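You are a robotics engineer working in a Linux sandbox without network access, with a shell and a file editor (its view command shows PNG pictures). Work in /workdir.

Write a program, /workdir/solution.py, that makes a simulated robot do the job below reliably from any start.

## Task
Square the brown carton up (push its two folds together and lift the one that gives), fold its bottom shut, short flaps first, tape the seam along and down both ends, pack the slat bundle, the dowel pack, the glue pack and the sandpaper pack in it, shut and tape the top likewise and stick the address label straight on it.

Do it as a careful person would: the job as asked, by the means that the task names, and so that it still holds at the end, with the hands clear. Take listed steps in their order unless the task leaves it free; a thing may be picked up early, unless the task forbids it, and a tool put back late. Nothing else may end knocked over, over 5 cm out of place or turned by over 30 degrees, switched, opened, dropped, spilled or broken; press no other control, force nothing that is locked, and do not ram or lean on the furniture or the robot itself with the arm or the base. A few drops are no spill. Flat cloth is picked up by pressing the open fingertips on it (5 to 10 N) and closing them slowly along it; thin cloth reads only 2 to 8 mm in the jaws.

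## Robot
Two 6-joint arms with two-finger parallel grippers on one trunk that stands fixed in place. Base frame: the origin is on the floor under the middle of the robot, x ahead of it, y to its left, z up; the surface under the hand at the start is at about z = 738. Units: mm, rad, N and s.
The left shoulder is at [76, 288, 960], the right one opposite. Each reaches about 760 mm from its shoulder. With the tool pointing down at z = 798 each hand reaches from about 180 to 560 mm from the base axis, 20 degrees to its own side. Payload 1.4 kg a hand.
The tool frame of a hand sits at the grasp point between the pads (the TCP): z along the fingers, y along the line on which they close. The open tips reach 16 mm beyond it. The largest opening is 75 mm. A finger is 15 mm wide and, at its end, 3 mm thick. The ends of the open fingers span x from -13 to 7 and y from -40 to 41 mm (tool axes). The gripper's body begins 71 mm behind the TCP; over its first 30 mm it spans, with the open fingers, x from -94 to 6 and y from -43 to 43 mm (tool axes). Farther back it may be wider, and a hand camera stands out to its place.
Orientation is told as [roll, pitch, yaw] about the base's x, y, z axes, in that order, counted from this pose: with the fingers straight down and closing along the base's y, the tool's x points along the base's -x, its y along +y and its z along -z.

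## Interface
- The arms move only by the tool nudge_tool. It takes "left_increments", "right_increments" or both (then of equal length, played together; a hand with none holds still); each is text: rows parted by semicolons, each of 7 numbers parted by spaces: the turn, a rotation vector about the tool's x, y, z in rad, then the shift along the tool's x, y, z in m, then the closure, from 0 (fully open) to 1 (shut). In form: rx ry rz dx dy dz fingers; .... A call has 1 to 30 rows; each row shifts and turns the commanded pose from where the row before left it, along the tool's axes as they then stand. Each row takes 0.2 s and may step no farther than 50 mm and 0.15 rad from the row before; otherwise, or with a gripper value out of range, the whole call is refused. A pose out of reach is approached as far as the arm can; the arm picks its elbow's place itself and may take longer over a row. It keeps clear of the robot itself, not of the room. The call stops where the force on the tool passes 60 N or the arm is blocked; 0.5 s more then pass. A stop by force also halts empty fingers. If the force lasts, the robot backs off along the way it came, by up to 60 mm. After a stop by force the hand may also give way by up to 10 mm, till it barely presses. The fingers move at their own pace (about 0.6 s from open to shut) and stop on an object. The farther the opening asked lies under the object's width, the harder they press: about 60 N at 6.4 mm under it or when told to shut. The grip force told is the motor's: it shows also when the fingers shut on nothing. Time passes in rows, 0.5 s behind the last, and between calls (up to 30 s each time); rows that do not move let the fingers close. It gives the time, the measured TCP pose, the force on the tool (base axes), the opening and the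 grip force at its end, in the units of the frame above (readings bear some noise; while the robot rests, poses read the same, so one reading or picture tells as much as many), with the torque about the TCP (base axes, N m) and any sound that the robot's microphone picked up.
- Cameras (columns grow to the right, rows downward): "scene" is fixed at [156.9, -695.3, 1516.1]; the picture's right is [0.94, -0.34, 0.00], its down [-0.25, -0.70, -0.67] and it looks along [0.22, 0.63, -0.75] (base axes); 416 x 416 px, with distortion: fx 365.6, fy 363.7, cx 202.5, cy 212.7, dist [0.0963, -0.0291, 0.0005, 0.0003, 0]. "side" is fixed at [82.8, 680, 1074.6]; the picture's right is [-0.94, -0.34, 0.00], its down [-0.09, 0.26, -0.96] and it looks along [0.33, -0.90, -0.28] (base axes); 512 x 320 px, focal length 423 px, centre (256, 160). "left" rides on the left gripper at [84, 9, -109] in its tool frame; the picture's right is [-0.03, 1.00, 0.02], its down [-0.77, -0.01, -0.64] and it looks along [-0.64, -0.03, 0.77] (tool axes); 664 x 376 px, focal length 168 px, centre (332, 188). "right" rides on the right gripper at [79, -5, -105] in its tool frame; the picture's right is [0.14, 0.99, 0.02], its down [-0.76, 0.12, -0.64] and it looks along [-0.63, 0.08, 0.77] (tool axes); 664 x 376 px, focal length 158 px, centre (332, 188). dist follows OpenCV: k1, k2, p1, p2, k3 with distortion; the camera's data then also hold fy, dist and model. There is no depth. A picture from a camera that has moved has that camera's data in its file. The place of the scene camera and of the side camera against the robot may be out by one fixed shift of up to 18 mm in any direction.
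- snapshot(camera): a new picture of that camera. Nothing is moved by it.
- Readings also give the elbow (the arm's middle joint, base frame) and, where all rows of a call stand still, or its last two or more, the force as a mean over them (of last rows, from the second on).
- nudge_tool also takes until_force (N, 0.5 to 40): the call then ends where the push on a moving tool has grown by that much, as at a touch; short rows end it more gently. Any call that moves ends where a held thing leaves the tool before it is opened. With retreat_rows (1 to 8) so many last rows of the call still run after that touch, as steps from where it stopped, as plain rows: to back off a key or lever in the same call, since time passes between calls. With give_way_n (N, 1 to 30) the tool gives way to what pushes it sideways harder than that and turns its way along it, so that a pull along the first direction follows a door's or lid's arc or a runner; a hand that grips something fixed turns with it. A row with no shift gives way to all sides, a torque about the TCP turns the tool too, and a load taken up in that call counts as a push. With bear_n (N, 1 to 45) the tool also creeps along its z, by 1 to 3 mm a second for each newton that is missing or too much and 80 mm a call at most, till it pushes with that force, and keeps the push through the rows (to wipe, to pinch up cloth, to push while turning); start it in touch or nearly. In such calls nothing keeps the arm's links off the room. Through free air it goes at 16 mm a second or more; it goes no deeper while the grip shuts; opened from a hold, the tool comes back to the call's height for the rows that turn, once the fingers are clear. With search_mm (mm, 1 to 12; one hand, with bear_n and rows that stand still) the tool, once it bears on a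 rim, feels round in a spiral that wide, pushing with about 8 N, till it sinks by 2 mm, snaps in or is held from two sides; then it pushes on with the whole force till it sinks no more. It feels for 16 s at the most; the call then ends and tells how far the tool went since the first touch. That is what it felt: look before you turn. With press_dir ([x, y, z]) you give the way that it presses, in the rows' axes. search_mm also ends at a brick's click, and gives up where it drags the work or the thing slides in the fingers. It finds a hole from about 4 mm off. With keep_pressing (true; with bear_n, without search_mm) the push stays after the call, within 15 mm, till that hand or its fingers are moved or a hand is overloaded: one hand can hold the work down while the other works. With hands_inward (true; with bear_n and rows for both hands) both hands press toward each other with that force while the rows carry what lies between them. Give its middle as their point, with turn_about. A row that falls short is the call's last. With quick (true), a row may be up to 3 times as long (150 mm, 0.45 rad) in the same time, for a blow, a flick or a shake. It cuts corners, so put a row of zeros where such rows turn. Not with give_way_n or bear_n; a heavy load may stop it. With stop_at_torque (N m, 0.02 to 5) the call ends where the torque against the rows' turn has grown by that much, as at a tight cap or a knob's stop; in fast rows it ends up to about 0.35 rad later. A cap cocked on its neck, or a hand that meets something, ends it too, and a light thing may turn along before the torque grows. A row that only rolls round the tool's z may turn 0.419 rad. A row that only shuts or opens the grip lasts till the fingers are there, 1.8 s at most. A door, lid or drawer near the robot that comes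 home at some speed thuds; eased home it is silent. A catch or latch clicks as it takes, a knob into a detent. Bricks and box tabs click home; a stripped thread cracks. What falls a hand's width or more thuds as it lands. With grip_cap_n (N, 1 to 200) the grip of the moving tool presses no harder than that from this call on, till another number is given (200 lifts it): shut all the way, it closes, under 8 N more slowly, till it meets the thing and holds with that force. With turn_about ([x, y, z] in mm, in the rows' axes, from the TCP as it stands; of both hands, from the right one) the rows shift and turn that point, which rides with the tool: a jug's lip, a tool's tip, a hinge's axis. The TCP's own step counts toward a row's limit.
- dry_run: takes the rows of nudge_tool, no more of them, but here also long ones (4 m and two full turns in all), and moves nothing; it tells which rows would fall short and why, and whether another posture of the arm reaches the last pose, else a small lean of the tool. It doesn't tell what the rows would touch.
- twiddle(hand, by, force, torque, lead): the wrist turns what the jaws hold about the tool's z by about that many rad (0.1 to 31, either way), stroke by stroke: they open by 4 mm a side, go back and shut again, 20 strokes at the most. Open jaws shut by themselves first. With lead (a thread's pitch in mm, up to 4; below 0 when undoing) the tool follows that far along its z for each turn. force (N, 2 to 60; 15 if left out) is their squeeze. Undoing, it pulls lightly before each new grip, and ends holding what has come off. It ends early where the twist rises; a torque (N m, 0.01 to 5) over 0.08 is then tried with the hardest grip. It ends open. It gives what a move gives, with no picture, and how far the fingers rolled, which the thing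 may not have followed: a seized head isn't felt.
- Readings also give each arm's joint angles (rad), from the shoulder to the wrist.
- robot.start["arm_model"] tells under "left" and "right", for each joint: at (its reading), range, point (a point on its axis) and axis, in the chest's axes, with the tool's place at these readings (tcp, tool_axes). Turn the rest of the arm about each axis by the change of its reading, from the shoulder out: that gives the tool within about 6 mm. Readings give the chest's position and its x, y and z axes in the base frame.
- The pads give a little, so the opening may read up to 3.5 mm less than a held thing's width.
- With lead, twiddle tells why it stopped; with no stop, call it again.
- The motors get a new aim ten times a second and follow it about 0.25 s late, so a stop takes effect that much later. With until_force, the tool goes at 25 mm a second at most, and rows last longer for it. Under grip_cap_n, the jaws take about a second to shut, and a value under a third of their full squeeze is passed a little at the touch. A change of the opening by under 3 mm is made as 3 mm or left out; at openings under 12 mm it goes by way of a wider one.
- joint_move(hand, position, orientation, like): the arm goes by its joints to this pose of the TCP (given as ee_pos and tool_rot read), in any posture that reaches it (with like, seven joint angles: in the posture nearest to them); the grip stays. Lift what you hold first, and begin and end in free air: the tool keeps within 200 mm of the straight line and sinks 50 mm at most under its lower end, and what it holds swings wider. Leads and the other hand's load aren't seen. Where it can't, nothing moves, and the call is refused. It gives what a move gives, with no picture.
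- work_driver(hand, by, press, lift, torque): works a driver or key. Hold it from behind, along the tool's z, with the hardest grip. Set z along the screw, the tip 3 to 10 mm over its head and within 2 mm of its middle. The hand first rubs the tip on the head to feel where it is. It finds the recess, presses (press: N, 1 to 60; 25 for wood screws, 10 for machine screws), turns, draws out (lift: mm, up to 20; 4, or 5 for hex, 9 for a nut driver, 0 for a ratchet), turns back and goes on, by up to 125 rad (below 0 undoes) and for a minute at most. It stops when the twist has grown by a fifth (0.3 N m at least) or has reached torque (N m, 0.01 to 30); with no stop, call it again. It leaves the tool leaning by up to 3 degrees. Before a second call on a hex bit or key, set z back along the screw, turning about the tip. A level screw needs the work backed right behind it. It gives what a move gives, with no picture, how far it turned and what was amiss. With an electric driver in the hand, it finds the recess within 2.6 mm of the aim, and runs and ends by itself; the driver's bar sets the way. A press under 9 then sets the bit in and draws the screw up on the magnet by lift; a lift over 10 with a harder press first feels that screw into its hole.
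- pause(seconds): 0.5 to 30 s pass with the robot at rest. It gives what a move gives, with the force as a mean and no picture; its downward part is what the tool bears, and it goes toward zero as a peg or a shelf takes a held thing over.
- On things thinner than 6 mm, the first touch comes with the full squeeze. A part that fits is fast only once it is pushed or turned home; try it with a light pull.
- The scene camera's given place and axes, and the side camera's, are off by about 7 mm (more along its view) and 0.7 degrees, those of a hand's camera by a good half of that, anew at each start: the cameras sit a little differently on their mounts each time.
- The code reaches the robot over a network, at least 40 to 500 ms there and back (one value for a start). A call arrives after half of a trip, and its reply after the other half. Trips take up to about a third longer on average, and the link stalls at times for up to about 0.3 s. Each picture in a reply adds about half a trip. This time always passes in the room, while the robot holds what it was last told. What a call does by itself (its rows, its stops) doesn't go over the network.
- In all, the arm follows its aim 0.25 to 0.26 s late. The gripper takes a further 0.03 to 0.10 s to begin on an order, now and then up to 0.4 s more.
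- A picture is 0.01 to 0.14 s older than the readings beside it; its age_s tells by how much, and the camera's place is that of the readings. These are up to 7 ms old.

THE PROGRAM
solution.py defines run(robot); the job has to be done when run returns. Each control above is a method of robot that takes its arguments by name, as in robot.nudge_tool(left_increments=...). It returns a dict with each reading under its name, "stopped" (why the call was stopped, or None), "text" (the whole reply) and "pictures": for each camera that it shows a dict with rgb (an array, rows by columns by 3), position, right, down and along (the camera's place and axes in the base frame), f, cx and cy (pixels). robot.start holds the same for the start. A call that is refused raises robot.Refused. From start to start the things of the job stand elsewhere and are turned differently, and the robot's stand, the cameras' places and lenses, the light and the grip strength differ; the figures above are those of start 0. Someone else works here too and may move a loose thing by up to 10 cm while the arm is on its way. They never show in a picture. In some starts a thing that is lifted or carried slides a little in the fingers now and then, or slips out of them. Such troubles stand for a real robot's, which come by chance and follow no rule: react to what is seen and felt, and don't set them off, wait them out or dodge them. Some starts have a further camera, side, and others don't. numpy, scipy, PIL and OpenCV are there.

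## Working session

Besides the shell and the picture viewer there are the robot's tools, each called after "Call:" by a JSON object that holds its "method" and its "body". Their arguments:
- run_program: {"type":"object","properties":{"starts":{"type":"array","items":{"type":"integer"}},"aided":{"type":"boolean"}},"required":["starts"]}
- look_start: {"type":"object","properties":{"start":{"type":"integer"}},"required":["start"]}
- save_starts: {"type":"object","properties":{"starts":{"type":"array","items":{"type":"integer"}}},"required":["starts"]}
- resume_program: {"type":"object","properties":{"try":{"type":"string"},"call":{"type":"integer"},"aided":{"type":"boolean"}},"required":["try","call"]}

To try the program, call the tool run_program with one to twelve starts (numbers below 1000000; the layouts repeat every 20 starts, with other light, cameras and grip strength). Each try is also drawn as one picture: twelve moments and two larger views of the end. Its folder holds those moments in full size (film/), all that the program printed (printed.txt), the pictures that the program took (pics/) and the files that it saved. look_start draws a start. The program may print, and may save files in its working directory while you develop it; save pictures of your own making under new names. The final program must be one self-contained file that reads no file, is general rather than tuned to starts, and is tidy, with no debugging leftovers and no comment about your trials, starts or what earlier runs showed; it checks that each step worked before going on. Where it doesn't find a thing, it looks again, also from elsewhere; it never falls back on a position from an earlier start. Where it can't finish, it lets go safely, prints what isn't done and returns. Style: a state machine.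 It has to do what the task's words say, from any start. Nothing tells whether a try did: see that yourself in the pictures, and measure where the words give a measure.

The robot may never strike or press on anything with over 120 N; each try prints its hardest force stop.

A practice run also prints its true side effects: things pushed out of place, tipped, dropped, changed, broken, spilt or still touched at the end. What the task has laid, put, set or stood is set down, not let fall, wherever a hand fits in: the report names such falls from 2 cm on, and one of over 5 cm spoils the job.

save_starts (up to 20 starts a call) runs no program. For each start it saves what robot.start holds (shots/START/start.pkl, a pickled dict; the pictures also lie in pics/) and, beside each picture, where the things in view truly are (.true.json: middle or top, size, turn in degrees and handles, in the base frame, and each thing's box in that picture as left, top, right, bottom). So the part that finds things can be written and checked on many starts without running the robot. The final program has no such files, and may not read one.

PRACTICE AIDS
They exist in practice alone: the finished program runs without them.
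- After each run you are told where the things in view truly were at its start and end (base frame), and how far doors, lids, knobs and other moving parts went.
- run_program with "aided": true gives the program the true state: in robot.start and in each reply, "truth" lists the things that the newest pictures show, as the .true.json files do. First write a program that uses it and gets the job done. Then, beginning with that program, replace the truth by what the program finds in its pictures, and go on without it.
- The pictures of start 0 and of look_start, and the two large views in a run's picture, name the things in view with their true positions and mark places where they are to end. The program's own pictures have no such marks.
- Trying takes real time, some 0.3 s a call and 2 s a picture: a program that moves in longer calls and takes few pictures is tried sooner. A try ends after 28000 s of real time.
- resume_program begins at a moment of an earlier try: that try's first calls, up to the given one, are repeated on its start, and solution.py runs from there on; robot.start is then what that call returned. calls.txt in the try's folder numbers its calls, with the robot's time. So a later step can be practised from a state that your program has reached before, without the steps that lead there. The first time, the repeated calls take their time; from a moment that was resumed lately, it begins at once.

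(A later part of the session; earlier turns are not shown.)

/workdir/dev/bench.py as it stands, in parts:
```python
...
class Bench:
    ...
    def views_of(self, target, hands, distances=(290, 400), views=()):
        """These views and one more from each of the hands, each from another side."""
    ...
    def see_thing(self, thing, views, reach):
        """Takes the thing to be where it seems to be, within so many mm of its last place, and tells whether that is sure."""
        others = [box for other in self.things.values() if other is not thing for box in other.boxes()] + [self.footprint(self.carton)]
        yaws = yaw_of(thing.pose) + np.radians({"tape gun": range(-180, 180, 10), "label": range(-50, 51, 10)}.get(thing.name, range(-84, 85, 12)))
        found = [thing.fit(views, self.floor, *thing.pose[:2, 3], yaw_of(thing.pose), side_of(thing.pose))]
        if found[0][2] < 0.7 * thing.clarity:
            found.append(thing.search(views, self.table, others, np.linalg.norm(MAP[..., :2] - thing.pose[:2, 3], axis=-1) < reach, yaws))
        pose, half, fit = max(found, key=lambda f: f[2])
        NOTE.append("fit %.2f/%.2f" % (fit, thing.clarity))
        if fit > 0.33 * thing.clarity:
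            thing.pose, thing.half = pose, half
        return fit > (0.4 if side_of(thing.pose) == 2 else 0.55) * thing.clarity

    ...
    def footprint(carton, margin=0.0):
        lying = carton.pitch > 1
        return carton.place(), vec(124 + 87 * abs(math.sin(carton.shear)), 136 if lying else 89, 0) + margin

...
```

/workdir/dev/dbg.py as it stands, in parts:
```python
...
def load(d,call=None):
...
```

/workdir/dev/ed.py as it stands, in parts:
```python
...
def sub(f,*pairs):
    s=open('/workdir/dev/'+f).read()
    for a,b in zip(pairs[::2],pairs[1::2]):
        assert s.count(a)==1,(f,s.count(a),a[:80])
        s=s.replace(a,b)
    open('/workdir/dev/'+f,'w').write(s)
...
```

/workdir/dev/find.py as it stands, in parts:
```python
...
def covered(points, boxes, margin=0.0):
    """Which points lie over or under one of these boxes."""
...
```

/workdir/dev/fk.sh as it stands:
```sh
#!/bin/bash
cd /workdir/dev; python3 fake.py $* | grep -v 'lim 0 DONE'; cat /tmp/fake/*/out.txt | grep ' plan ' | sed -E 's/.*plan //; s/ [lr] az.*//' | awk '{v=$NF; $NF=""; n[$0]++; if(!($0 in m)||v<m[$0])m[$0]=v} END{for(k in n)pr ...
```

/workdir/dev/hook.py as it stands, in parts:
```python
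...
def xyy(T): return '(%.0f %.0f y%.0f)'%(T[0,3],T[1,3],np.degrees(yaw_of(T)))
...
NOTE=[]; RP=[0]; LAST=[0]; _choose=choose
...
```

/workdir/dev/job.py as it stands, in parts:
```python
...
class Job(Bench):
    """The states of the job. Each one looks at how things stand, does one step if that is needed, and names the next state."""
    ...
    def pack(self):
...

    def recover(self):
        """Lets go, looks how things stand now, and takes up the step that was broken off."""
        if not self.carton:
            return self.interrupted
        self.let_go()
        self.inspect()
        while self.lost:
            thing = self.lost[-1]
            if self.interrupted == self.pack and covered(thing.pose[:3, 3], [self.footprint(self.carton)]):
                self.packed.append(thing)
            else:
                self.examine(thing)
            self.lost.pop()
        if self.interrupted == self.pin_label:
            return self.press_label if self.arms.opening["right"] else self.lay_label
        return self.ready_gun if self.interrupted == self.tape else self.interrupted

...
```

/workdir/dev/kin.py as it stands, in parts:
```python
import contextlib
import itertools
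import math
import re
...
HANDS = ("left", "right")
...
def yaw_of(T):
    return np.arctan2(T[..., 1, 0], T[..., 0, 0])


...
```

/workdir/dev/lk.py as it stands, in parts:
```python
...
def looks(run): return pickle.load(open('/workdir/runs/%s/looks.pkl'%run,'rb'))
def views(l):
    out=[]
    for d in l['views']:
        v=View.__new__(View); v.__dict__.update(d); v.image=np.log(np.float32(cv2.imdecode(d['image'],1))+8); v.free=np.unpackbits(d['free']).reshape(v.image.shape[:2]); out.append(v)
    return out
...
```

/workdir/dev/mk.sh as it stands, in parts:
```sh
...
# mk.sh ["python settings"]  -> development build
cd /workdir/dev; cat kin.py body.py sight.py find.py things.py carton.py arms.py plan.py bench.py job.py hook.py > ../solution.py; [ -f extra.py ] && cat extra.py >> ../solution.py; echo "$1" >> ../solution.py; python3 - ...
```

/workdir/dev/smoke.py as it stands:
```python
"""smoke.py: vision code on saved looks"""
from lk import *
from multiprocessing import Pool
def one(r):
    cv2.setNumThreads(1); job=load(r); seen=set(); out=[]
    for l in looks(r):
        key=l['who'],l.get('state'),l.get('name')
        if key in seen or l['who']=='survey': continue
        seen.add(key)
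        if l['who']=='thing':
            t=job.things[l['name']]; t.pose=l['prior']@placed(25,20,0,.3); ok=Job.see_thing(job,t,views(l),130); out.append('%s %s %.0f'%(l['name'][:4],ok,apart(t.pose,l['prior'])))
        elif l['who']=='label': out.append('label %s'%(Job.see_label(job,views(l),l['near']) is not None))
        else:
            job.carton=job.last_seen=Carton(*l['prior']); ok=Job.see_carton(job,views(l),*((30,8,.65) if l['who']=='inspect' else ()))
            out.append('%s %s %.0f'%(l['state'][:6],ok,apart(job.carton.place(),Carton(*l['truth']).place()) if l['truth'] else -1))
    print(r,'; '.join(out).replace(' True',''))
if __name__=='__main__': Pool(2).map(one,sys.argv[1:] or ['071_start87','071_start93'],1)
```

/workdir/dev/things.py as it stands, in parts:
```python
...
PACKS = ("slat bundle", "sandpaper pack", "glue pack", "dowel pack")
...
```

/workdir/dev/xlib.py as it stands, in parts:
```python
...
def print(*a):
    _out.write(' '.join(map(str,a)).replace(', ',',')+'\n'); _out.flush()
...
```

```bash
cd /workdir/dev; head -16 kin.py; python3 - <<'E'
from ed import *
sub('bench.py','''        pose, half, fit = max(found, key=lambda f: f[2])
''','''        if thing in self.lost and thing.name in PACKS:
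            toppled = copy.copy(thing)
            toppled.half = thing.half[[0, 2, 1]]
            found += [toppled.fit(views, self.floor, *pose[:2, 3], yaw_of(pose)) for pose, _, fit in found if fit > 0]
        pose, half, fit = max(found, key=lambda f: f[2])
''')
sub('kin.py','import contextlib\n','import contextlib\nimport copy\n')
sub('job.py','''            if self.interrupted == self.pack and covered(thing.pose[:3, 3], [self.footprint(self.carton)]):
''','''            if self.interrupted == self.pack and self.has_fallen_in(thing):
''','''    def recover(self):''','''    def has_fallen_in(self, pack):
        """A pack that was lost over the carton is in it, unless it is seen beside it."""
        over_carton = lambda margin: covered(pack.pose[:3, 3], [self.footprint(self.carton, margin)])
        return over_carton(25) and (not self.see_thing(pack, self.views_of(pack.pose[:3, 3], HANDS * 2), 250) or over_carton(0))

    def recover(self):''')
E
./mk.sh "TROUBLES=30"; cat > q4.py <<'E'
from lk import *
for r,c in (('083_start155',582),('083_start128',604),('083_start155',607),('073_start104',572),('073_start110',598)):
    l=[l for l in looks(r) if l['call']==c][0]; j=load(r,c); t=j.things[l['name']]; t.pose=l['prior']; h=t.half; j.lost=[t]
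    ok=Job.see_thing(j,t,views(l),160); print(r,l['name'],ok,h,t.half,S.NOTE.pop(),xyy(t.pose),l['truth']['centre'],l['truth']['tilt'])
    t.pose=l['prior']; t.half=h[[0,2,1]]; ok=Job.see_thing(j,t,views(l),160); print('   from toppled',ok,t.half,S.NOTE.pop(),xyy(t.pose))
E
python3 q4.py; python3 smoke.py | tail -1 | cut -c1-100; ./fk.sh
```

```text
import contextlib
import itertools
import math
import re
from collections import Counter
from typing import NamedTuple

import numpy as np
import cv2
from scipy.spatial.distance import cdist
from scipy.spatial.transform import Rotation

# ---------------------------------------------------------------- geometry
HANDS = ("left", "right")
OTHER = {"left": "right", "right": "left"}
SIDE = {"left": 1.0, "right": -1.0}
083_start155 dowel pack True [44 25 17] [44 25 17] fit 0.80/0.92 (544 69 y32) [543.0, 68.0, 758.0] 0
   from toppled True [44 25 17] fit 0.80/0.92 (544 69 y32)
083_start128 glue pack True [53 20 17] [53 20 17] fit 0.73/0.57 (573 126 y-59) [573.0, 126.0, 765.0] 0
   from toppled True [53 20 17] fit 0.73/0.57 (573 126 y-59)
083_start155 dowel pack True [44 25 17] [44 25 17] fit 0.89/0.92 (547 201 y77) [547.0, 198.0, 758.0] 0
   from toppled True [44 25 17] fit 0.89/0.92 (547 201 y77)
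073_start104 dowel pack True [45 25 17] [45 25 17] fit 0.89/0.93 (567 158 y135) [565.0, 156.0, 754.0] 0
   from toppled True [45 25 17] fit 0.89/0.93 (567 158 y135)
073_start110 glue pack True [57 21 18] [57 21 18] fit 0.92/0.93 (505 264 y-29) [504.0, 264.0, 752.0] 0
   from toppled True [57 21 18] fit 0.93/0.93 (505 265 y-29)
071_start87 slat 3; sand 4; glue 5; dowe 5; lay_ou 7; lay_ou 5; square 1; square 3; stand_ 2; stand_
1 == withdraw call 654 t 0 cpu 40 lim 2 DONE
7 == withdraw call 682 t 0 cpu 41 lim 3 DONE
crease a flap 160/17; push it along 227/13; fold the flaps 180/9; pin the label 20/26; pack the slat bundle 99/32; tape the seam 80/13; take the label 20/20; move the slat bundle 100/30; pack the glue pack 99/30; press the label down 20/36; move the glue pack 95/31; turn the carton over 20/32; move the carton 197/16; move the dowel pack 94/17; move the sandpaper pack 85/35; pack the dowel pack 98/20; pack the sandpaper pack 99/33; move the tape gun 30/29; 
```

Call:
{"method": "run_program", "body": {"starts": [123,149,154,140,144,146,147,148,150,152,156,158], "aided": true}}

```text
start 123: the program ran to its end; ended at 2033 s after 955 calls; force stops 0; side effects: none; picture: runs/087_start123/film.png
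truly, at the start (base frame, mm): brown carton middle [406.0, 112.0, 752.0], turned -59.0 degrees; slat bundle middle [263.0, 341.0, 761.0], turned 94.0 degrees; brown carton inside top [368.0, 88.0, 838.0], turned -59.0 degrees; dowel pack middle [347.0, 347.0, 765.0], turned 50.0 degrees; glue pack middle [472.0, 388.0, 766.0], turned 159.0 degrees; sandpaper pack middle [640.0, 223.0, 761.0], turned -51.0 degrees; address label middle [659.0, -269.0, 825.0], turned -102.0 degrees; brown carton front bottom flap middle [326.0, 63.0, 752.0], turned to 0.0 degrees (shut 90.0, open 0.0); brown carton left bottom flap middle [311.0, 95.0, 758.0], turned to 0.0 degrees (shut 90.0, open 0.0); brown carton back bottom flap middle [415.0, -82.0, 761.0], turned to 0.0 degrees (shut 90.0, open 0.0); brown carton left wall middle [388.0, 142.0, 758.0], turned to 2.0 degrees (shut 90.0, open 0.0); brown carton back wall middle [495.0, -33.0, 761.0], turned to 178.0 degrees (shut 90.0, open 0.0); brown carton left top flap middle [465.0, 189.0, 758.0], turned to 0.0 degrees (shut 90.0, open 0.0); brown carton front top flap middle [487.0, 161.0, 752.0], turned to 0.0 degrees (shut 90.0, open 0.0); brown carton back top flap middle [575.0, 16.0, 761.0], turned to 0.0 degrees (shut 90.0, open 0.0); brown carton right top flap middle [590.0, -16.0, 755.0], turned to -0.0 degrees (shut 90.0, open 0.0)
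truly, at the end (base frame, mm): brown carton middle [398.0, -100.0, 802.0], turned -168.0 degrees; slat bundle middle [392.0, -50.0, 769.0], turned 8.0 degrees; brown carton inside top [380.0, -15.0, 758.0], turned -168.0 degrees; dowel pack middle [387.0, 20.0, 794.0], turned 9.0 degrees; glue pack middle [413.0, -42.0, 797.0], turned 10.0 degrees; sandpaper pack middle [400.0, 23.0, 768.0], turned 8.0 degrees; address label middle [394.0, -58.0, 855.0], turned -77.0 degrees; red tape gun middle [421.0, -314.0, 779.0], turned -37.0 degrees; brown carton front top flap middle [389.0, -57.0, 853.0], turned to 90.1 degrees (shut 90.0, open 0.0); brown carton back wall middle [362.0, 70.0, 802.0], turned to 90.1 degrees (shut 90.0, open 0.0); brown carton right top flap middle [303.0, -31.0, 849.0], turned to 89.9 degrees (shut 90.0, open 0.0); brown carton back top flap middle [371.0, 28.0, 853.0], turned to 90.1 degrees (shut 90.0, open 0.0)
truly, parts that move: brown carton front bottom flap turns from 90 (shut) to 0 (open) degrees: 0 at the start, -2.2 to 90.5 on the way, 90 at the end; brown carton left bottom flap turns from 90 (shut) to 0 (open) degrees: 0 at the start, -0.7 to 160.6 on the way, 89.7 at the end; brown carton back bottom flap turns from 90 (shut) to 0 (open) degrees: 0 at the start, -18.5 to 90.4 on the way, 90 at the end; brown carton left wall turns from 90 (shut) to 0 (open) degrees: 2 at the start, 2 to 135 on the way, 89.9 at the end; brown carton back wall turns from 90 (shut) to 0 (open) degrees: 178 at the start, 45 to 178 on the way, 90.1 at the end; brown carton left top flap turns from 90 (shut) to 0 (open) degrees: 0 at the start, 0 to 102.1 on the way, 89.9 at the end; brown carton front top flap turns from 90 (shut) to 0 (open) degrees: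 0 at the start, -0.4 to 90.3 on the way, 90.1 at the end; brown carton back top flap turns from 90 (shut) to 0 (open) degrees: 0 at the start, -20.1 to 90.3 on the way, 90.1 at the end

start 149: the program ran to its end; ended at 1807 s after 968 calls; force stops 0; side effects: none; picture: runs/087_start149/film.png
truly, at the start (base frame, mm): brown carton middle [412.0, -93.0, 738.0], turned -84.0 degrees; slat bundle middle [380.0, 155.0, 748.0], turned 173.0 degrees; brown carton inside top [367.0, -98.0, 825.0], turned -84.0 degrees; dowel pack middle [625.0, -21.0, 754.0], turned -53.0 degrees; glue pack middle [542.0, 182.0, 755.0], turned -47.0 degrees; sandpaper pack middle [424.0, 291.0, 750.0], turned -135.0 degrees; address label middle [603.0, -431.0, 812.0], turned -123.0 degrees; brown carton back bottom flap middle [337.0, -273.0, 748.0], turned to 0.0 degrees (shut 90.0, open 0.0); brown carton front bottom flap middle [319.0, -104.0, 738.0], turned to 0.0 degrees (shut 90.0, open 0.0); brown carton back wall middle [431.0, -262.0, 748.0], turned to 178.0 degrees (shut 90.0, open 0.0); brown carton left bottom flap middle [319.0, -69.0, 745.0], turned to 0.0 degrees (shut 90.0, open 0.0); brown carton left wall middle [408.0, -59.0, 745.0], turned to 2.0 degrees (shut 90.0, open 0.0); brown carton back top flap middle [524.0, -252.0, 748.0], turned to 0.0 degrees (shut 90.0, open 0.0); brown carton front top flap middle [505.0, -83.0, 738.0], turned to 0.0 degrees (shut 90.0, open 0.0); brown carton left top flap middle [497.0, -49.0, 745.0], turned to 0.0 degrees (shut 90.0, open 0.0); red tape gun middle [315.0, -515.0, 766.0], turned 58.0 degrees
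truly, at the end (base frame, mm): brown carton middle [472.0, 28.0, 789.0], turned -68.0 degrees; slat bundle middle [423.0, 21.0, 756.0], turned -71.0 degrees; brown carton inside top [392.0, -4.0, 744.0], turned -68.0 degrees; dowel pack middle [362.0, -17.0, 785.0], turned 111.0 degrees; glue pack middle [413.0, 33.0, 786.0], turned 111.0 degrees; sandpaper pack middle [354.0, 8.0, 756.0], turned 111.0 degrees; address label middle [350.0, -18.0, 842.0], turned 21.0 degrees; red tape gun middle [311.0, -521.0, 766.0], turned 58.0 degrees; label feeder middle [625.0, -446.0, 774.0], turned -123.0 degrees; brown carton right wall middle [437.0, -117.0, 789.0], turned to 89.9 degrees (shut 90.0, open 0.0); brown carton right top flap middle [421.0, -77.0, 836.0], turned to 89.8 degrees (shut 90.0, open 0.0); brown carton left wall middle [346.0, 109.0, 789.0], turned to 89.9 degrees (shut 90.0, open 0.0); brown carton left top flap middle [363.0, 69.0, 836.0], turned to 89.8 degrees (shut 90.0, open 0.0)
truly, parts that move: brown carton back bottom flap turns from 90 (shut) to 0 (open) degrees: 0 at the start, -22.2 to 90.4 on the way, 90 at the end; brown carton front bottom flap turns from 90 (shut) to 0 (open) degrees: 0 at the start, -4.5 to 90.4 on the way, 90 at the end; brown carton back wall turns from 90 (shut) to 0 (open) degrees: 178 at the start, 45 to 178 on the way, 90.1 at the end; brown carton left bottom flap turns from 90 (shut) to 0 (open) degrees: 0 at the start, -0.1 to 160.3 on the way, 89.7 at the end; brown carton left wall turns from 90 (shut) to 0 (open) degrees: 2 at the start, 2 to 135 on the way, 89.9 at the end; brown carton back top flap turns from 90 (shut) to 0 (open) degrees: 0 at the start, -16 to 90.3 on the way, 90.1 at the end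; brown carton front top flap turns from 90 (shut) to 0 (open) degrees: 0 at the start, -0.6 to 90.3 on the way, 90.1 at the end; brown carton left top flap turns from 90 (shut) to 0 (open) degrees: 0 at the start, 0 to 99.5 on the way, 89.8 at the end
clear space: the move ended early: out of reach

start 154: the program ran to its end; ended at 1054 s after 540 calls; force stops 0; side effects: none; picture: runs/087_start154/film.png
truly, at the start (base frame, mm): brown carton middle [249.0, -142.0, 735.0], turned -121.0 degrees; slat bundle middle [428.0, 175.0, 745.0], turned 142.0 degrees; brown carton inside top [211.0, -120.0, 822.0], turned -121.0 degrees; dowel pack middle [444.0, -17.0, 749.0], turned -74.0 degrees; glue pack middle [581.0, -81.0, 750.0], turned -62.0 degrees; sandpaper pack middle [413.0, -267.0, 745.0], turned -138.0 degrees; address label middle [254.0, -546.0, 809.0], turned -121.0 degrees; brown carton back top flap middle [244.0, -336.0, 745.0], turned to 0.0 degrees (shut 90.0, open 0.0); brown carton front top flap middle [330.0, -190.0, 735.0], turned to 0.0 degrees (shut 90.0, open 0.0); brown carton left top flap middle [345.0, -158.0, 742.0], turned to 0.0 degrees (shut 90.0, open 0.0); brown carton back wall middle [163.0, -289.0, 745.0], turned to 178.0 degrees (shut 90.0, open 0.0); brown carton left wall middle [267.0, -112.0, 742.0], turned to 2.0 degrees (shut 90.0, open 0.0); brown carton back bottom flap middle [82.0, -241.0, 745.0], turned to 0.0 degrees (shut 90.0, open 0.0); brown carton front bottom flap middle [168.0, -95.0, 735.0], turned to 0.0 degrees (shut 90.0, open 0.0); brown carton left bottom flap middle [190.0, -66.0, 742.0], turned to 0.0 degrees (shut 90.0, open 0.0); label feeder middle [277.0,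 -559.0, 771.0], turned -121.0 degrees
truly, at the end (base frame, mm): brown carton middle [306.0, -41.0, 870.0], turned -66.0 degrees; slat bundle middle [582.0, 215.0, 745.0], turned 120.0 degrees; brown carton inside top [385.0, -6.0, 915.0], turned -66.0 degrees; dowel pack middle [423.0, 377.0, 749.0], turned 0.0 degrees; glue pack middle [384.0, -640.0, 750.0], turned -120.0 degrees; sandpaper pack middle [364.0, -439.0, 745.0], turned -120.0 degrees; address label middle [255.0, -546.0, 809.0], turned -121.0 degrees; label feeder middle [277.0, -559.0, 771.0], turned -121.0 degrees; carton leaflet middle [610.0, -399.0, 866.0], turned -122.0 degrees; brown carton right wall middle [436.0, -120.0, 870.0], turned to 87.7 degrees (shut 90.0, open 0.0); brown carton left wall middle [337.0, 102.0, 870.0], turned to 87.7 degrees (shut 90.0, open 0.0); brown carton right bottom flap middle [420.0, -80.0, 915.0], turned to 92.4 degrees (shut 90.0, open 0.0); brown carton left bottom flap middle [353.0, 62.0, 912.0], turned to 96.5 degrees (shut 90.0, open 0.0); red tape gun middle [251.0, -217.0, 763.0], turned 136.0 degrees; brown carton front bottom flap middle [336.0, -28.0, 949.0], turned to 49.0 degrees (shut 90.0, open 0.0); brown carton right top flap middle [436.0, -121.0, 780.0], turned to -0.0 degrees (shut 90.0, open 0.0)
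truly, parts that move: brown carton back top flap turns from 90 (shut) to 0 (open) degrees: 0 at the start, 0 to 2.2 on the way, 1.5 at the end; brown carton front top flap turns from 90 (shut) to 0 (open) degrees: 0 at the start, -0.4 to 1.3 on the way, 0.1 at the end; brown carton left top flap turns from 90 (shut) to 0 (open) degrees: 0 at the start, 0 to 1.4 on the way, 1.2 at the end; brown carton back wall turns from 90 (shut) to 0 (open) degrees: 178 at the start, 45 to 178 on the way, 92.3 at the end; brown carton left wall turns from 90 (shut) to 0 (open) degrees: 2 at the start, 2 to 135 on the way, 87.7 at the end; brown carton back bottom flap turns from 90 (shut) to 0 (open) degrees: 0 at the start, -23.2 to 90.3 on the way, 52.1 at the end; brown carton front bottom flap turns from 90 (shut) to 0 (open) degrees: 0 at the start, -5.8 to 84.8 on the way, 49 at the end; brown carton left bottom flap turns from 90 (shut) to 0 (open) degrees: 0 at the start, 0 to 160.6 on the way, 96.5 at the end
clear space: the move ended early: stopped in row 6 (left hand): the held thing left the tool; the commanded pose is now the measured one
lay out: the fingers have come down on something
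lay out: the carton has moved
ready gun: the tape gun has moved
tape: the tape gun has moved
ready gun: there is no room to move the tape gun
ready gun: there is no room to move the tape gun
ready gun: there is no room to move the tape gun
ready gun: there is no room to move the tape gun
ready gun: there is no room to move the tape gun
ready gun: there is no room to move the tape gun
Not done: shutting and taping its bottom, packing it, shutting and taping its top, sticking the label on

start 140: the program ran to its end; ended at 1818 s after 923 calls; force stops 0; side effects: none; picture: runs/087_start140/film.png
truly, at the start (base frame, mm): brown carton middle [326.0, -129.0, 740.0], turned -94.0 degrees; slat bundle middle [342.0, 55.0, 750.0], turned -11.0 degrees; brown carton inside top [281.0, -125.0, 827.0], turned -94.0 degrees; dowel pack middle [316.0, 240.0, 754.0], turned -93.0 degrees; glue pack middle [571.0, -87.0, 755.0], turned 47.0 degrees; sandpaper pack middle [569.0, 123.0, 750.0], turned 93.0 degrees; address label middle [509.0, -488.0, 814.0], turned -94.0 degrees; brown carton back wall middle [313.0, -298.0, 750.0], turned to 178.0 degrees (shut 90.0, open 0.0); brown carton back top flap middle [407.0, -305.0, 750.0], turned to 0.0 degrees (shut 90.0, open 0.0); brown carton right wall middle [310.0, -333.0, 743.0], turned to 2.0 degrees (shut 90.0, open 0.0); brown carton back bottom flap middle [219.0, -291.0, 750.0], turned to 0.0 degrees (shut 90.0, open 0.0); brown carton left wall middle [328.0, -94.0, 747.0], turned to 2.0 degrees (shut 90.0, open 0.0); brown carton front top flap middle [419.0, -136.0, 740.0], turned to 0.0 degrees (shut 90.0, open 0.0); brown carton right top flap middle [400.0, -340.0, 743.0],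 turned to -0.0 degrees (shut 90.0, open 0.0); brown carton front bottom flap middle [232.0, -122.0, 740.0], turned to 0.0 degrees (shut 90.0, open 0.0); brown carton right bottom flap middle [221.0, -326.0, 743.0], turned to -0.0 degrees (shut 90.0, open 0.0)
truly, at the end (base frame, mm): brown carton middle [460.0, 22.0, 791.0], turned -65.0 degrees; slat bundle middle [408.0, 3.0, 757.0], turned 111.0 degrees; brown carton inside top [382.0, -14.0, 746.0], turned -65.0 degrees; dowel pack middle [338.0, -23.0, 784.0], turned 114.0 degrees; glue pack middle [407.0, -3.0, 786.0], turned 113.0 degrees; sandpaper pack middle [340.0, -10.0, 757.0], turned -66.0 degrees; address label middle [339.0, -37.0, 844.0], turned 24.0 degrees; red tape gun middle [290.0, -576.0, 767.0], turned -32.0 degrees; label feeder middle [535.0, -490.0, 776.0], turned -94.0 degrees; brown carton right top flap middle [414.0, -86.0, 838.0], turned to 89.8 degrees (shut 90.0, open 0.0); brown carton right wall middle [432.0, -125.0, 791.0], turned to 89.9 degrees (shut 90.0, open 0.0); brown carton left wall middle [330.0, 96.0, 791.0], turned to 89.9 degrees (shut 90.0, open 0.0); brown carton left top flap middle [348.0, 57.0, 838.0], turned to 89.8 degrees (shut 90.0, open 0.0)
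truly, parts that move: brown carton back wall turns from 90 (shut) to 0 (open) degrees: 178 at the start, 45 to 178 on the way, 90.1 at the end; brown carton back top flap turns from 90 (shut) to 0 (open) degrees: 0 at the start, -21.7 to 90.2 on the way, 89.9 at the end; brown carton right wall turns from 90 (shut) to 0 (open) degrees: 2 at the start, 2 to 135 on the way, 89.9 at the end; brown carton back bottom flap turns from 90 (shut) to 0 (open) degrees: 0 at the start, -22.9 to 90.3 on the way, 90 at the end; brown carton left wall turns from 90 (shut) to 0 (open) degrees: 2 at the start, 2 to 135 on the way, 89.9 at the end; brown carton front top flap turns from 90 (shut) to 0 (open) degrees: 0 at the start, -0.9 to 90.3 on the way, 90.1 at the end; brown carton right top flap turns from 90 (shut) to 0 (open) degrees: -0 at the start, -1.2 to 112.8 on the way, 89.8 at the end; brown carton front bottom flap turns from 90 (shut) to 0 (open) degrees: 0 at the start, -3.3 to 90.5 on the way, 90 at the end

start 144: the program ran to its end; ended at 1791 s after 954 calls; force stops 0; side effects: none; picture: runs/087_start144/film.png
truly, at the start (base frame, mm): brown carton middle [367.0, -70.0, 739.0], turned -79.0 degrees; slat bundle middle [436.0, 150.0, 749.0], turned -8.0 degrees; brown carton inside top [323.0, -79.0, 826.0], turned -79.0 degrees; dowel pack middle [448.0, 250.0, 754.0], turned 157.0 degrees; glue pack middle [655.0, 96.0, 756.0], turned -94.0 degrees; sandpaper pack middle [361.0, 300.0, 750.0], turned -104.0 degrees; address label middle [582.0, -407.0, 813.0], turned -95.0 degrees; brown carton front bottom flap middle [275.0, -89.0, 739.0], turned to 0.0 degrees (shut 90.0, open 0.0); brown carton left bottom flap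 middle [272.0, -53.0, 746.0], turned to 0.0 degrees (shut 90.0, open 0.0); brown carton left wall middle [360.0, -36.0, 746.0], turned to 2.0 degrees (shut 90.0, open 0.0); brown carton back bottom flap middle [308.0, -255.0, 749.0], turned to 0.0 degrees (shut 90.0, open 0.0); brown carton back wall middle [400.0, -237.0, 749.0], turned to 178.0 degrees (shut 90.0, open 0.0); brown carton right bottom flap middle [318.0, -289.0, 742.0], turned to -0.0 degrees (shut 90.0, open 0.0); brown carton front top flap middle [459.0, -52.0, 739.0], turned to 0.0 degrees (shut 90.0, open 0.0); brown carton left top flap middle [448.0, -18.0, 746.0], turned to 0.0 degrees (shut 90.0, open 0.0); brown carton back top flap middle [492.0, -219.0, 749.0], turned to 0.0 degrees (shut 90.0, open 0.0)
truly, at the end (base frame, mm): brown carton middle [458.0, 29.0, 790.0], turned -63.0 degrees; slat bundle middle [419.0, 8.0, 757.0], turned 117.0 degrees; brown carton inside top [381.0, -11.0, 746.0], turned -63.0 degrees; dowel pack middle [355.0, -10.0, 785.0], turned -63.0 degrees; glue pack middle [407.0, 28.0, 786.0], turned -62.0 degrees; sandpaper pack middle [349.0, -4.0, 756.0], turned -63.0 degrees; address label middle [337.0, -28.0, 843.0], turned 27.0 degrees; red tape gun middle [349.0, -535.0, 767.0], turned 48.0 degrees; label feeder middle [608.0, -410.0, 775.0], turned -95.0 degrees; brown carton right top flap middle [417.0, -80.0, 837.0], turned to 89.9 degrees (shut 90.0, open 0.0); brown carton right wall middle [436.0, -119.0, 790.0], turned to 90.1 degrees (shut 90.0, open 0.0); brown carton left wall middle [324.0, 98.0, 790.0], turned to 90.1 degrees (shut 90.0, open 0.0); brown carton left top flap middle [344.0, 59.0, 837.0], turned to 89.9 degrees (shut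 90.0, open 0.0); brown carton back top flap middle [341.0, -30.0, 841.0], turned to 90.2 degrees (shut 90.0, open 0.0)
truly, parts that move: brown carton front bottom flap turns from 90 (shut) to 0 (open) degrees: 0 at the start, 0 to 90.6 on the way, 90 at the end; brown carton left bottom flap turns from 90 (shut) to 0 (open) degrees: 0 at the start, -1 to 157.1 on the way, 89.7 at the end; brown carton left wall turns from 90 (shut) to 0 (open) degrees: 2 at the start, 2 to 135 on the way, 90.1 at the end; brown carton back bottom flap turns from 90 (shut) to 0 (open) degrees: 0 at the start, -21.2 to 90.5 on the way, 90 at the end; brown carton back wall turns from 90 (shut) to 0 (open) degrees: 178 at the start, 45 to 178 on the way, 89.9 at the end; brown carton right bottom flap turns from 90 (shut) to 0 (open) degrees: -0 at the start, -0.1 to 161.9 on the way, 89.7 at the end; brown carton front top flap turns from 90 (shut) to 0 (open) degrees: 0 at the start, -3.6 to 90.3 on the way, 90.1 at the end; brown carton left top flap turns from 90 (shut) to 0 (open) degrees: 0 at the start, 0 to 111.3 on the way, 89.9 at the end
clear space: the move ended early: stopped in row 5 (left hand): the held thing left the tool; the commanded pose is now the measured one
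recover: the glue pack has slipped out

start 146: the program ran to its end; ended at 2079 s after 955 calls; force stops 0; side effects: none; picture: runs/087_start146/film.png
truly, at the start (base frame, mm): brown carton middle [379.0, 44.0, 732.0], turned -64.0 degrees; slat bundle middle [357.0, 212.0, 742.0], turned 23.0 degrees; brown carton inside top [339.0, 24.0, 819.0], turned -64.0 degrees; dowel pack middle [404.0, 449.0, 747.0], turned 153.0 degrees; glue pack middle [506.0, 299.0, 748.0], turned -84.0 degrees; sandpaper pack middle [604.0, 135.0, 743.0], turned 83.0 degrees; address label middle [661.0, -267.0, 805.0], turned -80.0 degrees; brown carton back bottom flap middle [368.0, -150.0, 742.0], turned to 0.0 degrees (shut 90.0, open 0.0); brown carton front bottom flap middle [295.0, 3.0, 732.0], turned to 0.0 degrees (shut 90.0, open 0.0); brown carton left bottom flap middle [283.0, 36.0, 739.0], turned to 0.0 degrees (shut 90.0, open 0.0); brown carton back wall middle [453.0, -110.0, 742.0], turned to 178.0 degrees (shut 90.0, open 0.0); brown carton left wall middle [364.0, 75.0, 739.0], turned to 2.0 degrees (shut 90.0, open 0.0); brown carton back top flap middle [537.0, -69.0, 742.0], turned to 0.0 degrees (shut 90.0, open 0.0); brown carton front top flap middle [464.0, 84.0, 732.0], turned to 0.0 degrees (shut 90.0, open 0.0); brown carton left top flap middle [445.0, 114.0, 739.0], turned to 0.0 degrees (shut 90.0, open 0.0); red tape gun middle [412.0, -320.0, 759.0], turned 8.0 degrees
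truly, at the end (base frame, mm): brown carton middle [451.0, 28.0, 783.0], turned -62.0 degrees; slat bundle middle [397.0, -1.0, 749.0], turned 119.0 degrees; brown carton inside top [375.0, -13.0, 738.0], turned -62.0 degrees; dowel pack middle [319.0, -19.0, 778.0], turned -66.0 degrees; glue pack middle [385.0, 19.0, 779.0], turned 119.0 degrees; sandpaper pack middle [319.0, -15.0, 749.0], turned 116.0 degrees; address label middle [410.0, 14.0, 835.0], turned 30.0 degrees; red tape gun middle [415.0, -321.0, 759.0], turned 13.0 degrees; brown carton right top flap middle [412.0, -82.0, 830.0], turned to 89.9 degrees (shut 90.0, open 0.0); brown carton right wall middle [433.0, -120.0, 783.0], turned to 89.9 degrees (shut 90.0, open 0.0); brown carton left wall middle [317.0, 94.0, 783.0], turned to 89.9 degrees (shut 90.0, open 0.0); brown carton left top flap middle [338.0, 56.0, 830.0], turned to 89.9 degrees (shut 90.0, open 0.0); brown carton back top flap middle [337.0, -34.0, 833.0], turned to 90.1 degrees (shut 90.0, open 0.0)
truly, parts that move: brown carton back bottom flap turns from 90 (shut) to 0 (open) degrees: 0 at the start, -19.2 to 90 on the way, 90 at the end; brown carton front bottom flap turns from 90 (shut) to 0 (open) degrees: 0 at the start, -1.1 to 90.4 on the way, 89.9 at the end; brown carton left bottom flap turns from 90 (shut) to 0 (open) degrees: 0 at the start, -0.1 to 157.8 on the way, 89.7 at the end; brown carton back wall turns from 90 (shut) to 0 (open) degrees: 178 at the start, 45 to 178 on the way, 90.1 at the end; brown carton left wall turns from 90 (shut) to 0 (open) degrees: 2 at the start, 2 to 135 on the way, 89.9 at the end; brown carton back top flap turns from 90 (shut) to 0 (open) degrees: 0 at the start, -20.7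 to 90.3 on the way, 90.1 at the end; brown carton front top flap turns from 90 (shut) to 0 (open) degrees: 0 at the start, -0.9 to 90.3 on the way, 90.2 at the end; brown carton left top flap turns from 90 (shut) to 0 (open) degrees: 0 at the start, 0 to 110.3 on the way, 89.9 at the end

start 147: the program ran to its end; ended at 1499 s after 646 calls; force stops 0; side effects: none; picture: runs/087_start147/film.png
truly, at the start (base frame, mm): brown carton middle [343.0, -137.0, 735.0], turned -115.0 degrees; slat bundle middle [357.0, 106.0, 745.0], turned 26.0 degrees; brown carton inside top [302.0, -119.0, 822.0], turned -115.0 degrees; dowel pack middle [539.0, 117.0, 749.0], turned 43.0 degrees; glue pack middle [610.0, -22.0, 750.0], turned 19.0 degrees; sandpaper pack middle [443.0, 288.0, 745.0], turned -82.0 degrees; address label middle [522.0, -434.0, 809.0], turned -105.0 degrees; brown carton back wall middle [272.0, -292.0, 745.0], turned to 178.0 degrees (shut 90.0, open 0.0); brown carton back top flap middle [357.0, -331.0, 745.0], turned to 0.0 degrees (shut 90.0, open 0.0); brown carton left bottom flap middle [276.0, -68.0, 742.0], turned to 0.0 degrees (shut 90.0, open 0.0); brown carton left wall middle [357.0, -105.0, 742.0], turned to 2.0 degrees (shut 90.0, open 0.0); brown carton front top flap middle [428.0, -176.0, 735.0], turned to 0.0 degrees (shut 90.0, open 0.0); brown carton back bottom flap middle [187.0, -252.0, 745.0], turned to 0.0 degrees (shut 90.0, open 0.0); brown carton left top flap middle [439.0, -143.0, 742.0], turned to 0.0 degrees (shut 90.0, open 0.0); brown carton front bottom flap middle [257.0, -98.0, 735.0], turned to 0.0 degrees (shut 90.0, open 0.0); label feeder middle [547.0, -440.0, 771.0],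 turned -105.0 degrees
truly, at the end (base frame, mm): brown carton middle [293.0, 8.0, 870.0], turned -63.0 degrees; slat bundle middle [319.0, 359.0, 745.0], turned 80.0 degrees; brown carton inside top [370.0, 47.0, 915.0], turned -63.0 degrees; dowel pack middle [540.0, 378.0, 749.0], turned 80.0 degrees; glue pack middle [559.0, -276.0, 750.0], turned -79.0 degrees; sandpaper pack middle [442.0, 397.0, 745.0], turned -20.0 degrees; address label middle [522.0, -434.0, 809.0], turned -105.0 degrees; brown carton left bottom flap middle [324.0, 135.0, 958.0], turned to 14.8 degrees (shut 90.0, open 0.0); brown carton front bottom flap middle [292.0, 8.0, 964.0], turned to -0.7 degrees (shut 90.0, open 0.0); brown carton right bottom flap middle [421.0, -48.0, 951.0], turned to 37.2 degrees (shut 90.0, open 0.0); brown carton right wall middle [430.0, -73.0, 870.0], turned to 82.1 degrees (shut 90.0, open 0.0); brown carton left wall middle [320.0, 145.0, 870.0], turned to 82.1 degrees (shut 90.0, open 0.0); brown carton back bottom flap middle [463.0, 68.0, 963.0], turned to -8.5 degrees (shut 90.0, open 0.0); brown carton front top flap middle [294.0, 8.0, 776.0], turned to 1.4 degrees (shut 90.0, open 0.0); brown carton right top flap middle [430.0, -73.0, 780.0], turned to 0.0 degrees (shut 90.0, open 0.0); brown carton back wall middle [457.0, 65.0, 870.0], turned to 97.9 degrees (shut 90.0, open 0.0)
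truly, parts that move: brown carton back wall turns from 90 (shut) to 0 (open) degrees: 178 at the start, 45 to 178 on the way, 97.9 at the end; brown carton back top flap turns from 90 (shut) to 0 (open) degrees: 0 at the start, -0.4 to 1.7 on the way, 1.5 at the end; brown carton left bottom flap turns from 90 (shut) to 0 (open) degrees: 0 at the start, -0.6 to 31.4 on the way, 14.8 at the end; brown carton left wall turns from 90 (shut) to 0 (open) degrees: 2 at the start, 2 to 135 on the way, 82.1 at the end; brown carton front top flap turns from 90 (shut) to 0 (open) degrees: 0 at the start, -0.1 to 2.4 on the way, 1.4 at the end; brown carton back bottom flap turns from 90 (shut) to 0 (open) degrees: 0 at the start, -21.4 to 0 on the way, -8.5 at the end; brown carton left top flap turns from 90 (shut) to 0 (open) degrees: 0 at the start, -1.9 to 2.6 on the way, -1.2 at the end; brown carton front bottom flap turns from 90 (shut) to 0 (open) degrees: 0 at the start, -10 to 3.1 on the way, -0.7 at the end
stand up: the carton has moved
fold short: the carton has moved

start 148: the program ran to its end; ended at 2315 s after 970 calls; force stops 0; side effects: none; picture: runs/087_start148/film.png
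truly, at the start (base frame, mm): brown carton middle [393.0, -45.0, 750.0], turned -98.0 degrees; slat bundle middle [360.0, 284.0, 760.0], turned -147.0 degrees; brown carton inside top [349.0, -39.0, 836.0], turned -98.0 degrees; dowel pack middle [520.0, 319.0, 764.0], turned -152.0 degrees; glue pack middle [586.0, 112.0, 765.0], turned -1.0 degrees; sandpaper pack middle [647.0, -147.0, 760.0], turned 96.0 degrees; address label middle [556.0, -415.0, 823.0], turned -98.0 degrees; brown carton back bottom flap middle [278.0, -201.0, 760.0], turned to 0.0 degrees (shut 90.0, open 0.0); brown carton back wall middle [371.0, -213.0, 760.0], turned to 178.0 degrees (shut 90.0, open 0.0); brown carton left bottom flap middle [309.0, 2.0, 757.0], turned to 0.0 degrees (shut 90.0, open 0.0); brown carton right bottom flap middle [277.0, -236.0, 753.0], turned to -0.0 degrees (shut 90.0, open 0.0); brown carton front bottom flap middle [300.0, -33.0, 750.0], turned to 0.0 degrees (shut 90.0, open 0.0); brown carton right wall middle [366.0, -248.0, 753.0], turned to 2.0 degrees (shut 90.0, open 0.0); brown carton left wall middle [398.0, -10.0, 757.0], turned to 2.0 degrees (shut 90.0, open 0.0); brown carton back top flap middle [464.0, -226.0, 760.0], turned to 0.0 degrees (shut 90.0, open 0.0); brown carton right top flap middle [455.0, -260.0, 753.0], turned to -0.0 degrees (shut 90.0, open 0.0)
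truly, at the end (base frame, mm): brown carton middle [470.0, 31.0, 800.0], turned -67.0 degrees; slat bundle middle [413.0, 18.0, 767.0], turned -68.0 degrees; brown carton inside top [390.0, -3.0, 756.0], turned -67.0 degrees; dowel pack middle [341.0, 25.0, 784.0], turned -67.0 degrees; glue pack middle [405.0, 28.0, 795.0], turned 113.0 degrees; sandpaper pack middle [363.0, -41.0, 766.0], turned 113.0 degrees; address label middle [348.0, -14.0, 853.0], turned 22.0 degrees; red tape gun middle [347.0, -494.0, 777.0], turned 3.0 degrees; label feeder middle [582.0, -418.0, 785.0], turned -98.0 degrees; brown carton left wall middle [342.0, 109.0, 800.0], turned to 89.9 degrees (shut 90.0, open 0.0); brown carton right wall middle [437.0, -115.0, 800.0], turned to 89.9 degrees (shut 90.0, open 0.0); brown carton right top flap middle [420.0, -75.0, 847.0], turned to 89.9 degrees (shut 90.0, open 0.0); brown carton left top flap middle [359.0, 70.0, 847.0], turned to 89.9 degrees (shut 90.0, open 0.0)
truly, parts that move: brown carton back bottom flap turns from 90 (shut) to 0 (open) degrees: 0 at the start, -21.5 to 90.4 on the way, 90 at the end; brown carton back wall turns from 90 (shut) to 0 (open) degrees: 178 at the start, 45 to 178 on the way, 90.1 at the end; brown carton left bottom flap turns from 90 (shut) to 0 (open) degrees: 0 at the start, 0 to 160.1 on the way, 89.7 at the end; brown carton right bottom flap turns from 90 (shut) to 0 (open) degrees: -0 at the start, -1.3 to 155.2 on the way, 89.7 at the end; brown carton front bottom flap turns from 90 (shut) to 0 (open) degrees: 0 at the start, 0 to 90.5 on the way, 90 at the end; brown carton right wall turns from 90 (shut) to 0 (open) degrees: 2 at the start, 2 to 135 on the way, 89.9 at the end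; brown carton left wall turns from 90 (shut) to 0 (open) degrees: 2 at the start, 2 to 135 on the way, 89.9 at the end; brown carton back top flap turns from 90 (shut) to 0 (open) degrees: 0 at the start, -19.8 to 90.3 on the way, 90.2 at the end

start 150: the program ran to its end; ended at 2090 s after 1024 calls; force stops 0; side effects: none; picture: runs/087_start150/film.png
truly, at the start (base frame, mm): brown carton middle [406.0, -7.0, 736.0], turned -103.0 degrees; slat bundle middle [471.0, 188.0, 746.0], turned -24.0 degrees; brown carton inside top [362.0, 2.0, 822.0], turned -103.0 degrees; dowel pack middle [700.0, 215.0, 750.0], turned -110.0 degrees; glue pack middle [446.0, 395.0, 752.0], turned -4.0 degrees; sandpaper pack middle [502.0, 303.0, 746.0], turned -26.0 degrees; address label middle [609.0, -264.0, 809.0], turned -83.0 degrees; red tape gun middle [394.0, -423.0, 763.0], turned 23.0 degrees; brown carton right wall middle [360.0, -208.0, 739.0], turned to 2.0 degrees (shut 90.0, open 0.0); brown carton right bottom flap middle [273.0, -188.0, 739.0], turned to -0.0 degrees (shut 90.0, open 0.0); brown carton back wall middle [368.0, -173.0, 746.0], turned to 178.0 degrees (shut 90.0, open 0.0); brown carton back bottom flap middle [276.0, -152.0, 746.0], turned to 0.0 degrees (shut 90.0, open 0.0); brown carton back top flap middle [460.0, -194.0, 746.0], turned to 0.0 degrees (shut 90.0, open 0.0); label feeder middle [635.0, -261.0, 771.0], turned -83.0 degrees
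truly, at the end (base frame, mm): brown carton middle [447.0, 5.0, 786.0], turned -70.0 degrees; slat bundle middle [393.0, -10.0, 753.0], turned 107.0 degrees; brown carton inside top [365.0, -25.0, 742.0], turned -70.0 degrees; dowel pack middle [337.0, -57.0, 779.0], turned -71.0 degrees; glue pack middle [382.0, 11.0, 782.0], turned 107.0 degrees; sandpaper pack middle [323.0, -16.0, 753.0], turned -71.0 degrees; address label middle [332.0, -35.0, 839.0], turned 20.0 degrees; red tape gun middle [392.0, -421.0, 763.0], turned 28.0 degrees; brown carton right top flap middle [392.0, -99.0, 833.0], turned to 89.8 degrees (shut 90.0, open 0.0); brown carton right wall middle [406.0, -139.0, 786.0], turned to 89.9 degrees (shut 90.0, open 0.0); label feeder middle [635.0, -261.0, 771.0], turned -83.0 degrees; brown carton left wall middle [324.0, 90.0, 786.0], turned to 89.9 degrees (shut 90.0, open 0.0); brown carton left top flap middle [338.0, 49.0, 833.0], turned to 89.8 degrees (shut 90.0, open 0.0); brown carton back top flap middle [324.0, -40.0, 837.0], turned to 90.0 degrees (shut 90.0, open 0.0)
truly, parts that move: brown carton right wall turns from 90 (shut) to 0 (open) degrees: 2 at the start, 2 to 135 on the way, 89.9 at the end; brown carton right bottom flap turns from 90 (shut) to 0 (open) degrees: -0 at the start, -1.1 to 159.6 on the way, 89.7 at the end; brown carton back wall turns from 90 (shut) to 0 (open) degrees: 178 at the start, 45 to 178 on the way, 90.1 at the end; brown carton back bottom flap turns from 90 (shut) to 0 (open) degrees: 0 at the start, -22.5 to 90.4 on the way, 90 at the end; brown carton back top flap turns from 90 (shut) to 0 (open) degrees: 0 at the start, -19.4 to 90.3 on the way, 90 at the end; brown carton right top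 flap turns from 90 (shut) to 0 (open) degrees: -0 at the start, -0.9 to 115.9 on the way, 89.8 at the end; brown carton left bottom flap turns from 90 (shut) to 0 (open) degrees: 0 at the start, 0 to 153 on the way, 89.7 at the end; brown carton front bottom flap turns from 90 (shut) to 0 (open) degrees: 0 at the start, -6.4 to 90.3 on the way, 90 at the end
survey: the leaflet isn't found
clear space: the slat bundle has moved

start 152: the program ran to its end; ended at 1930 s after 1018 calls; force stops 0; side effects: none; picture: runs/087_start152/film.png
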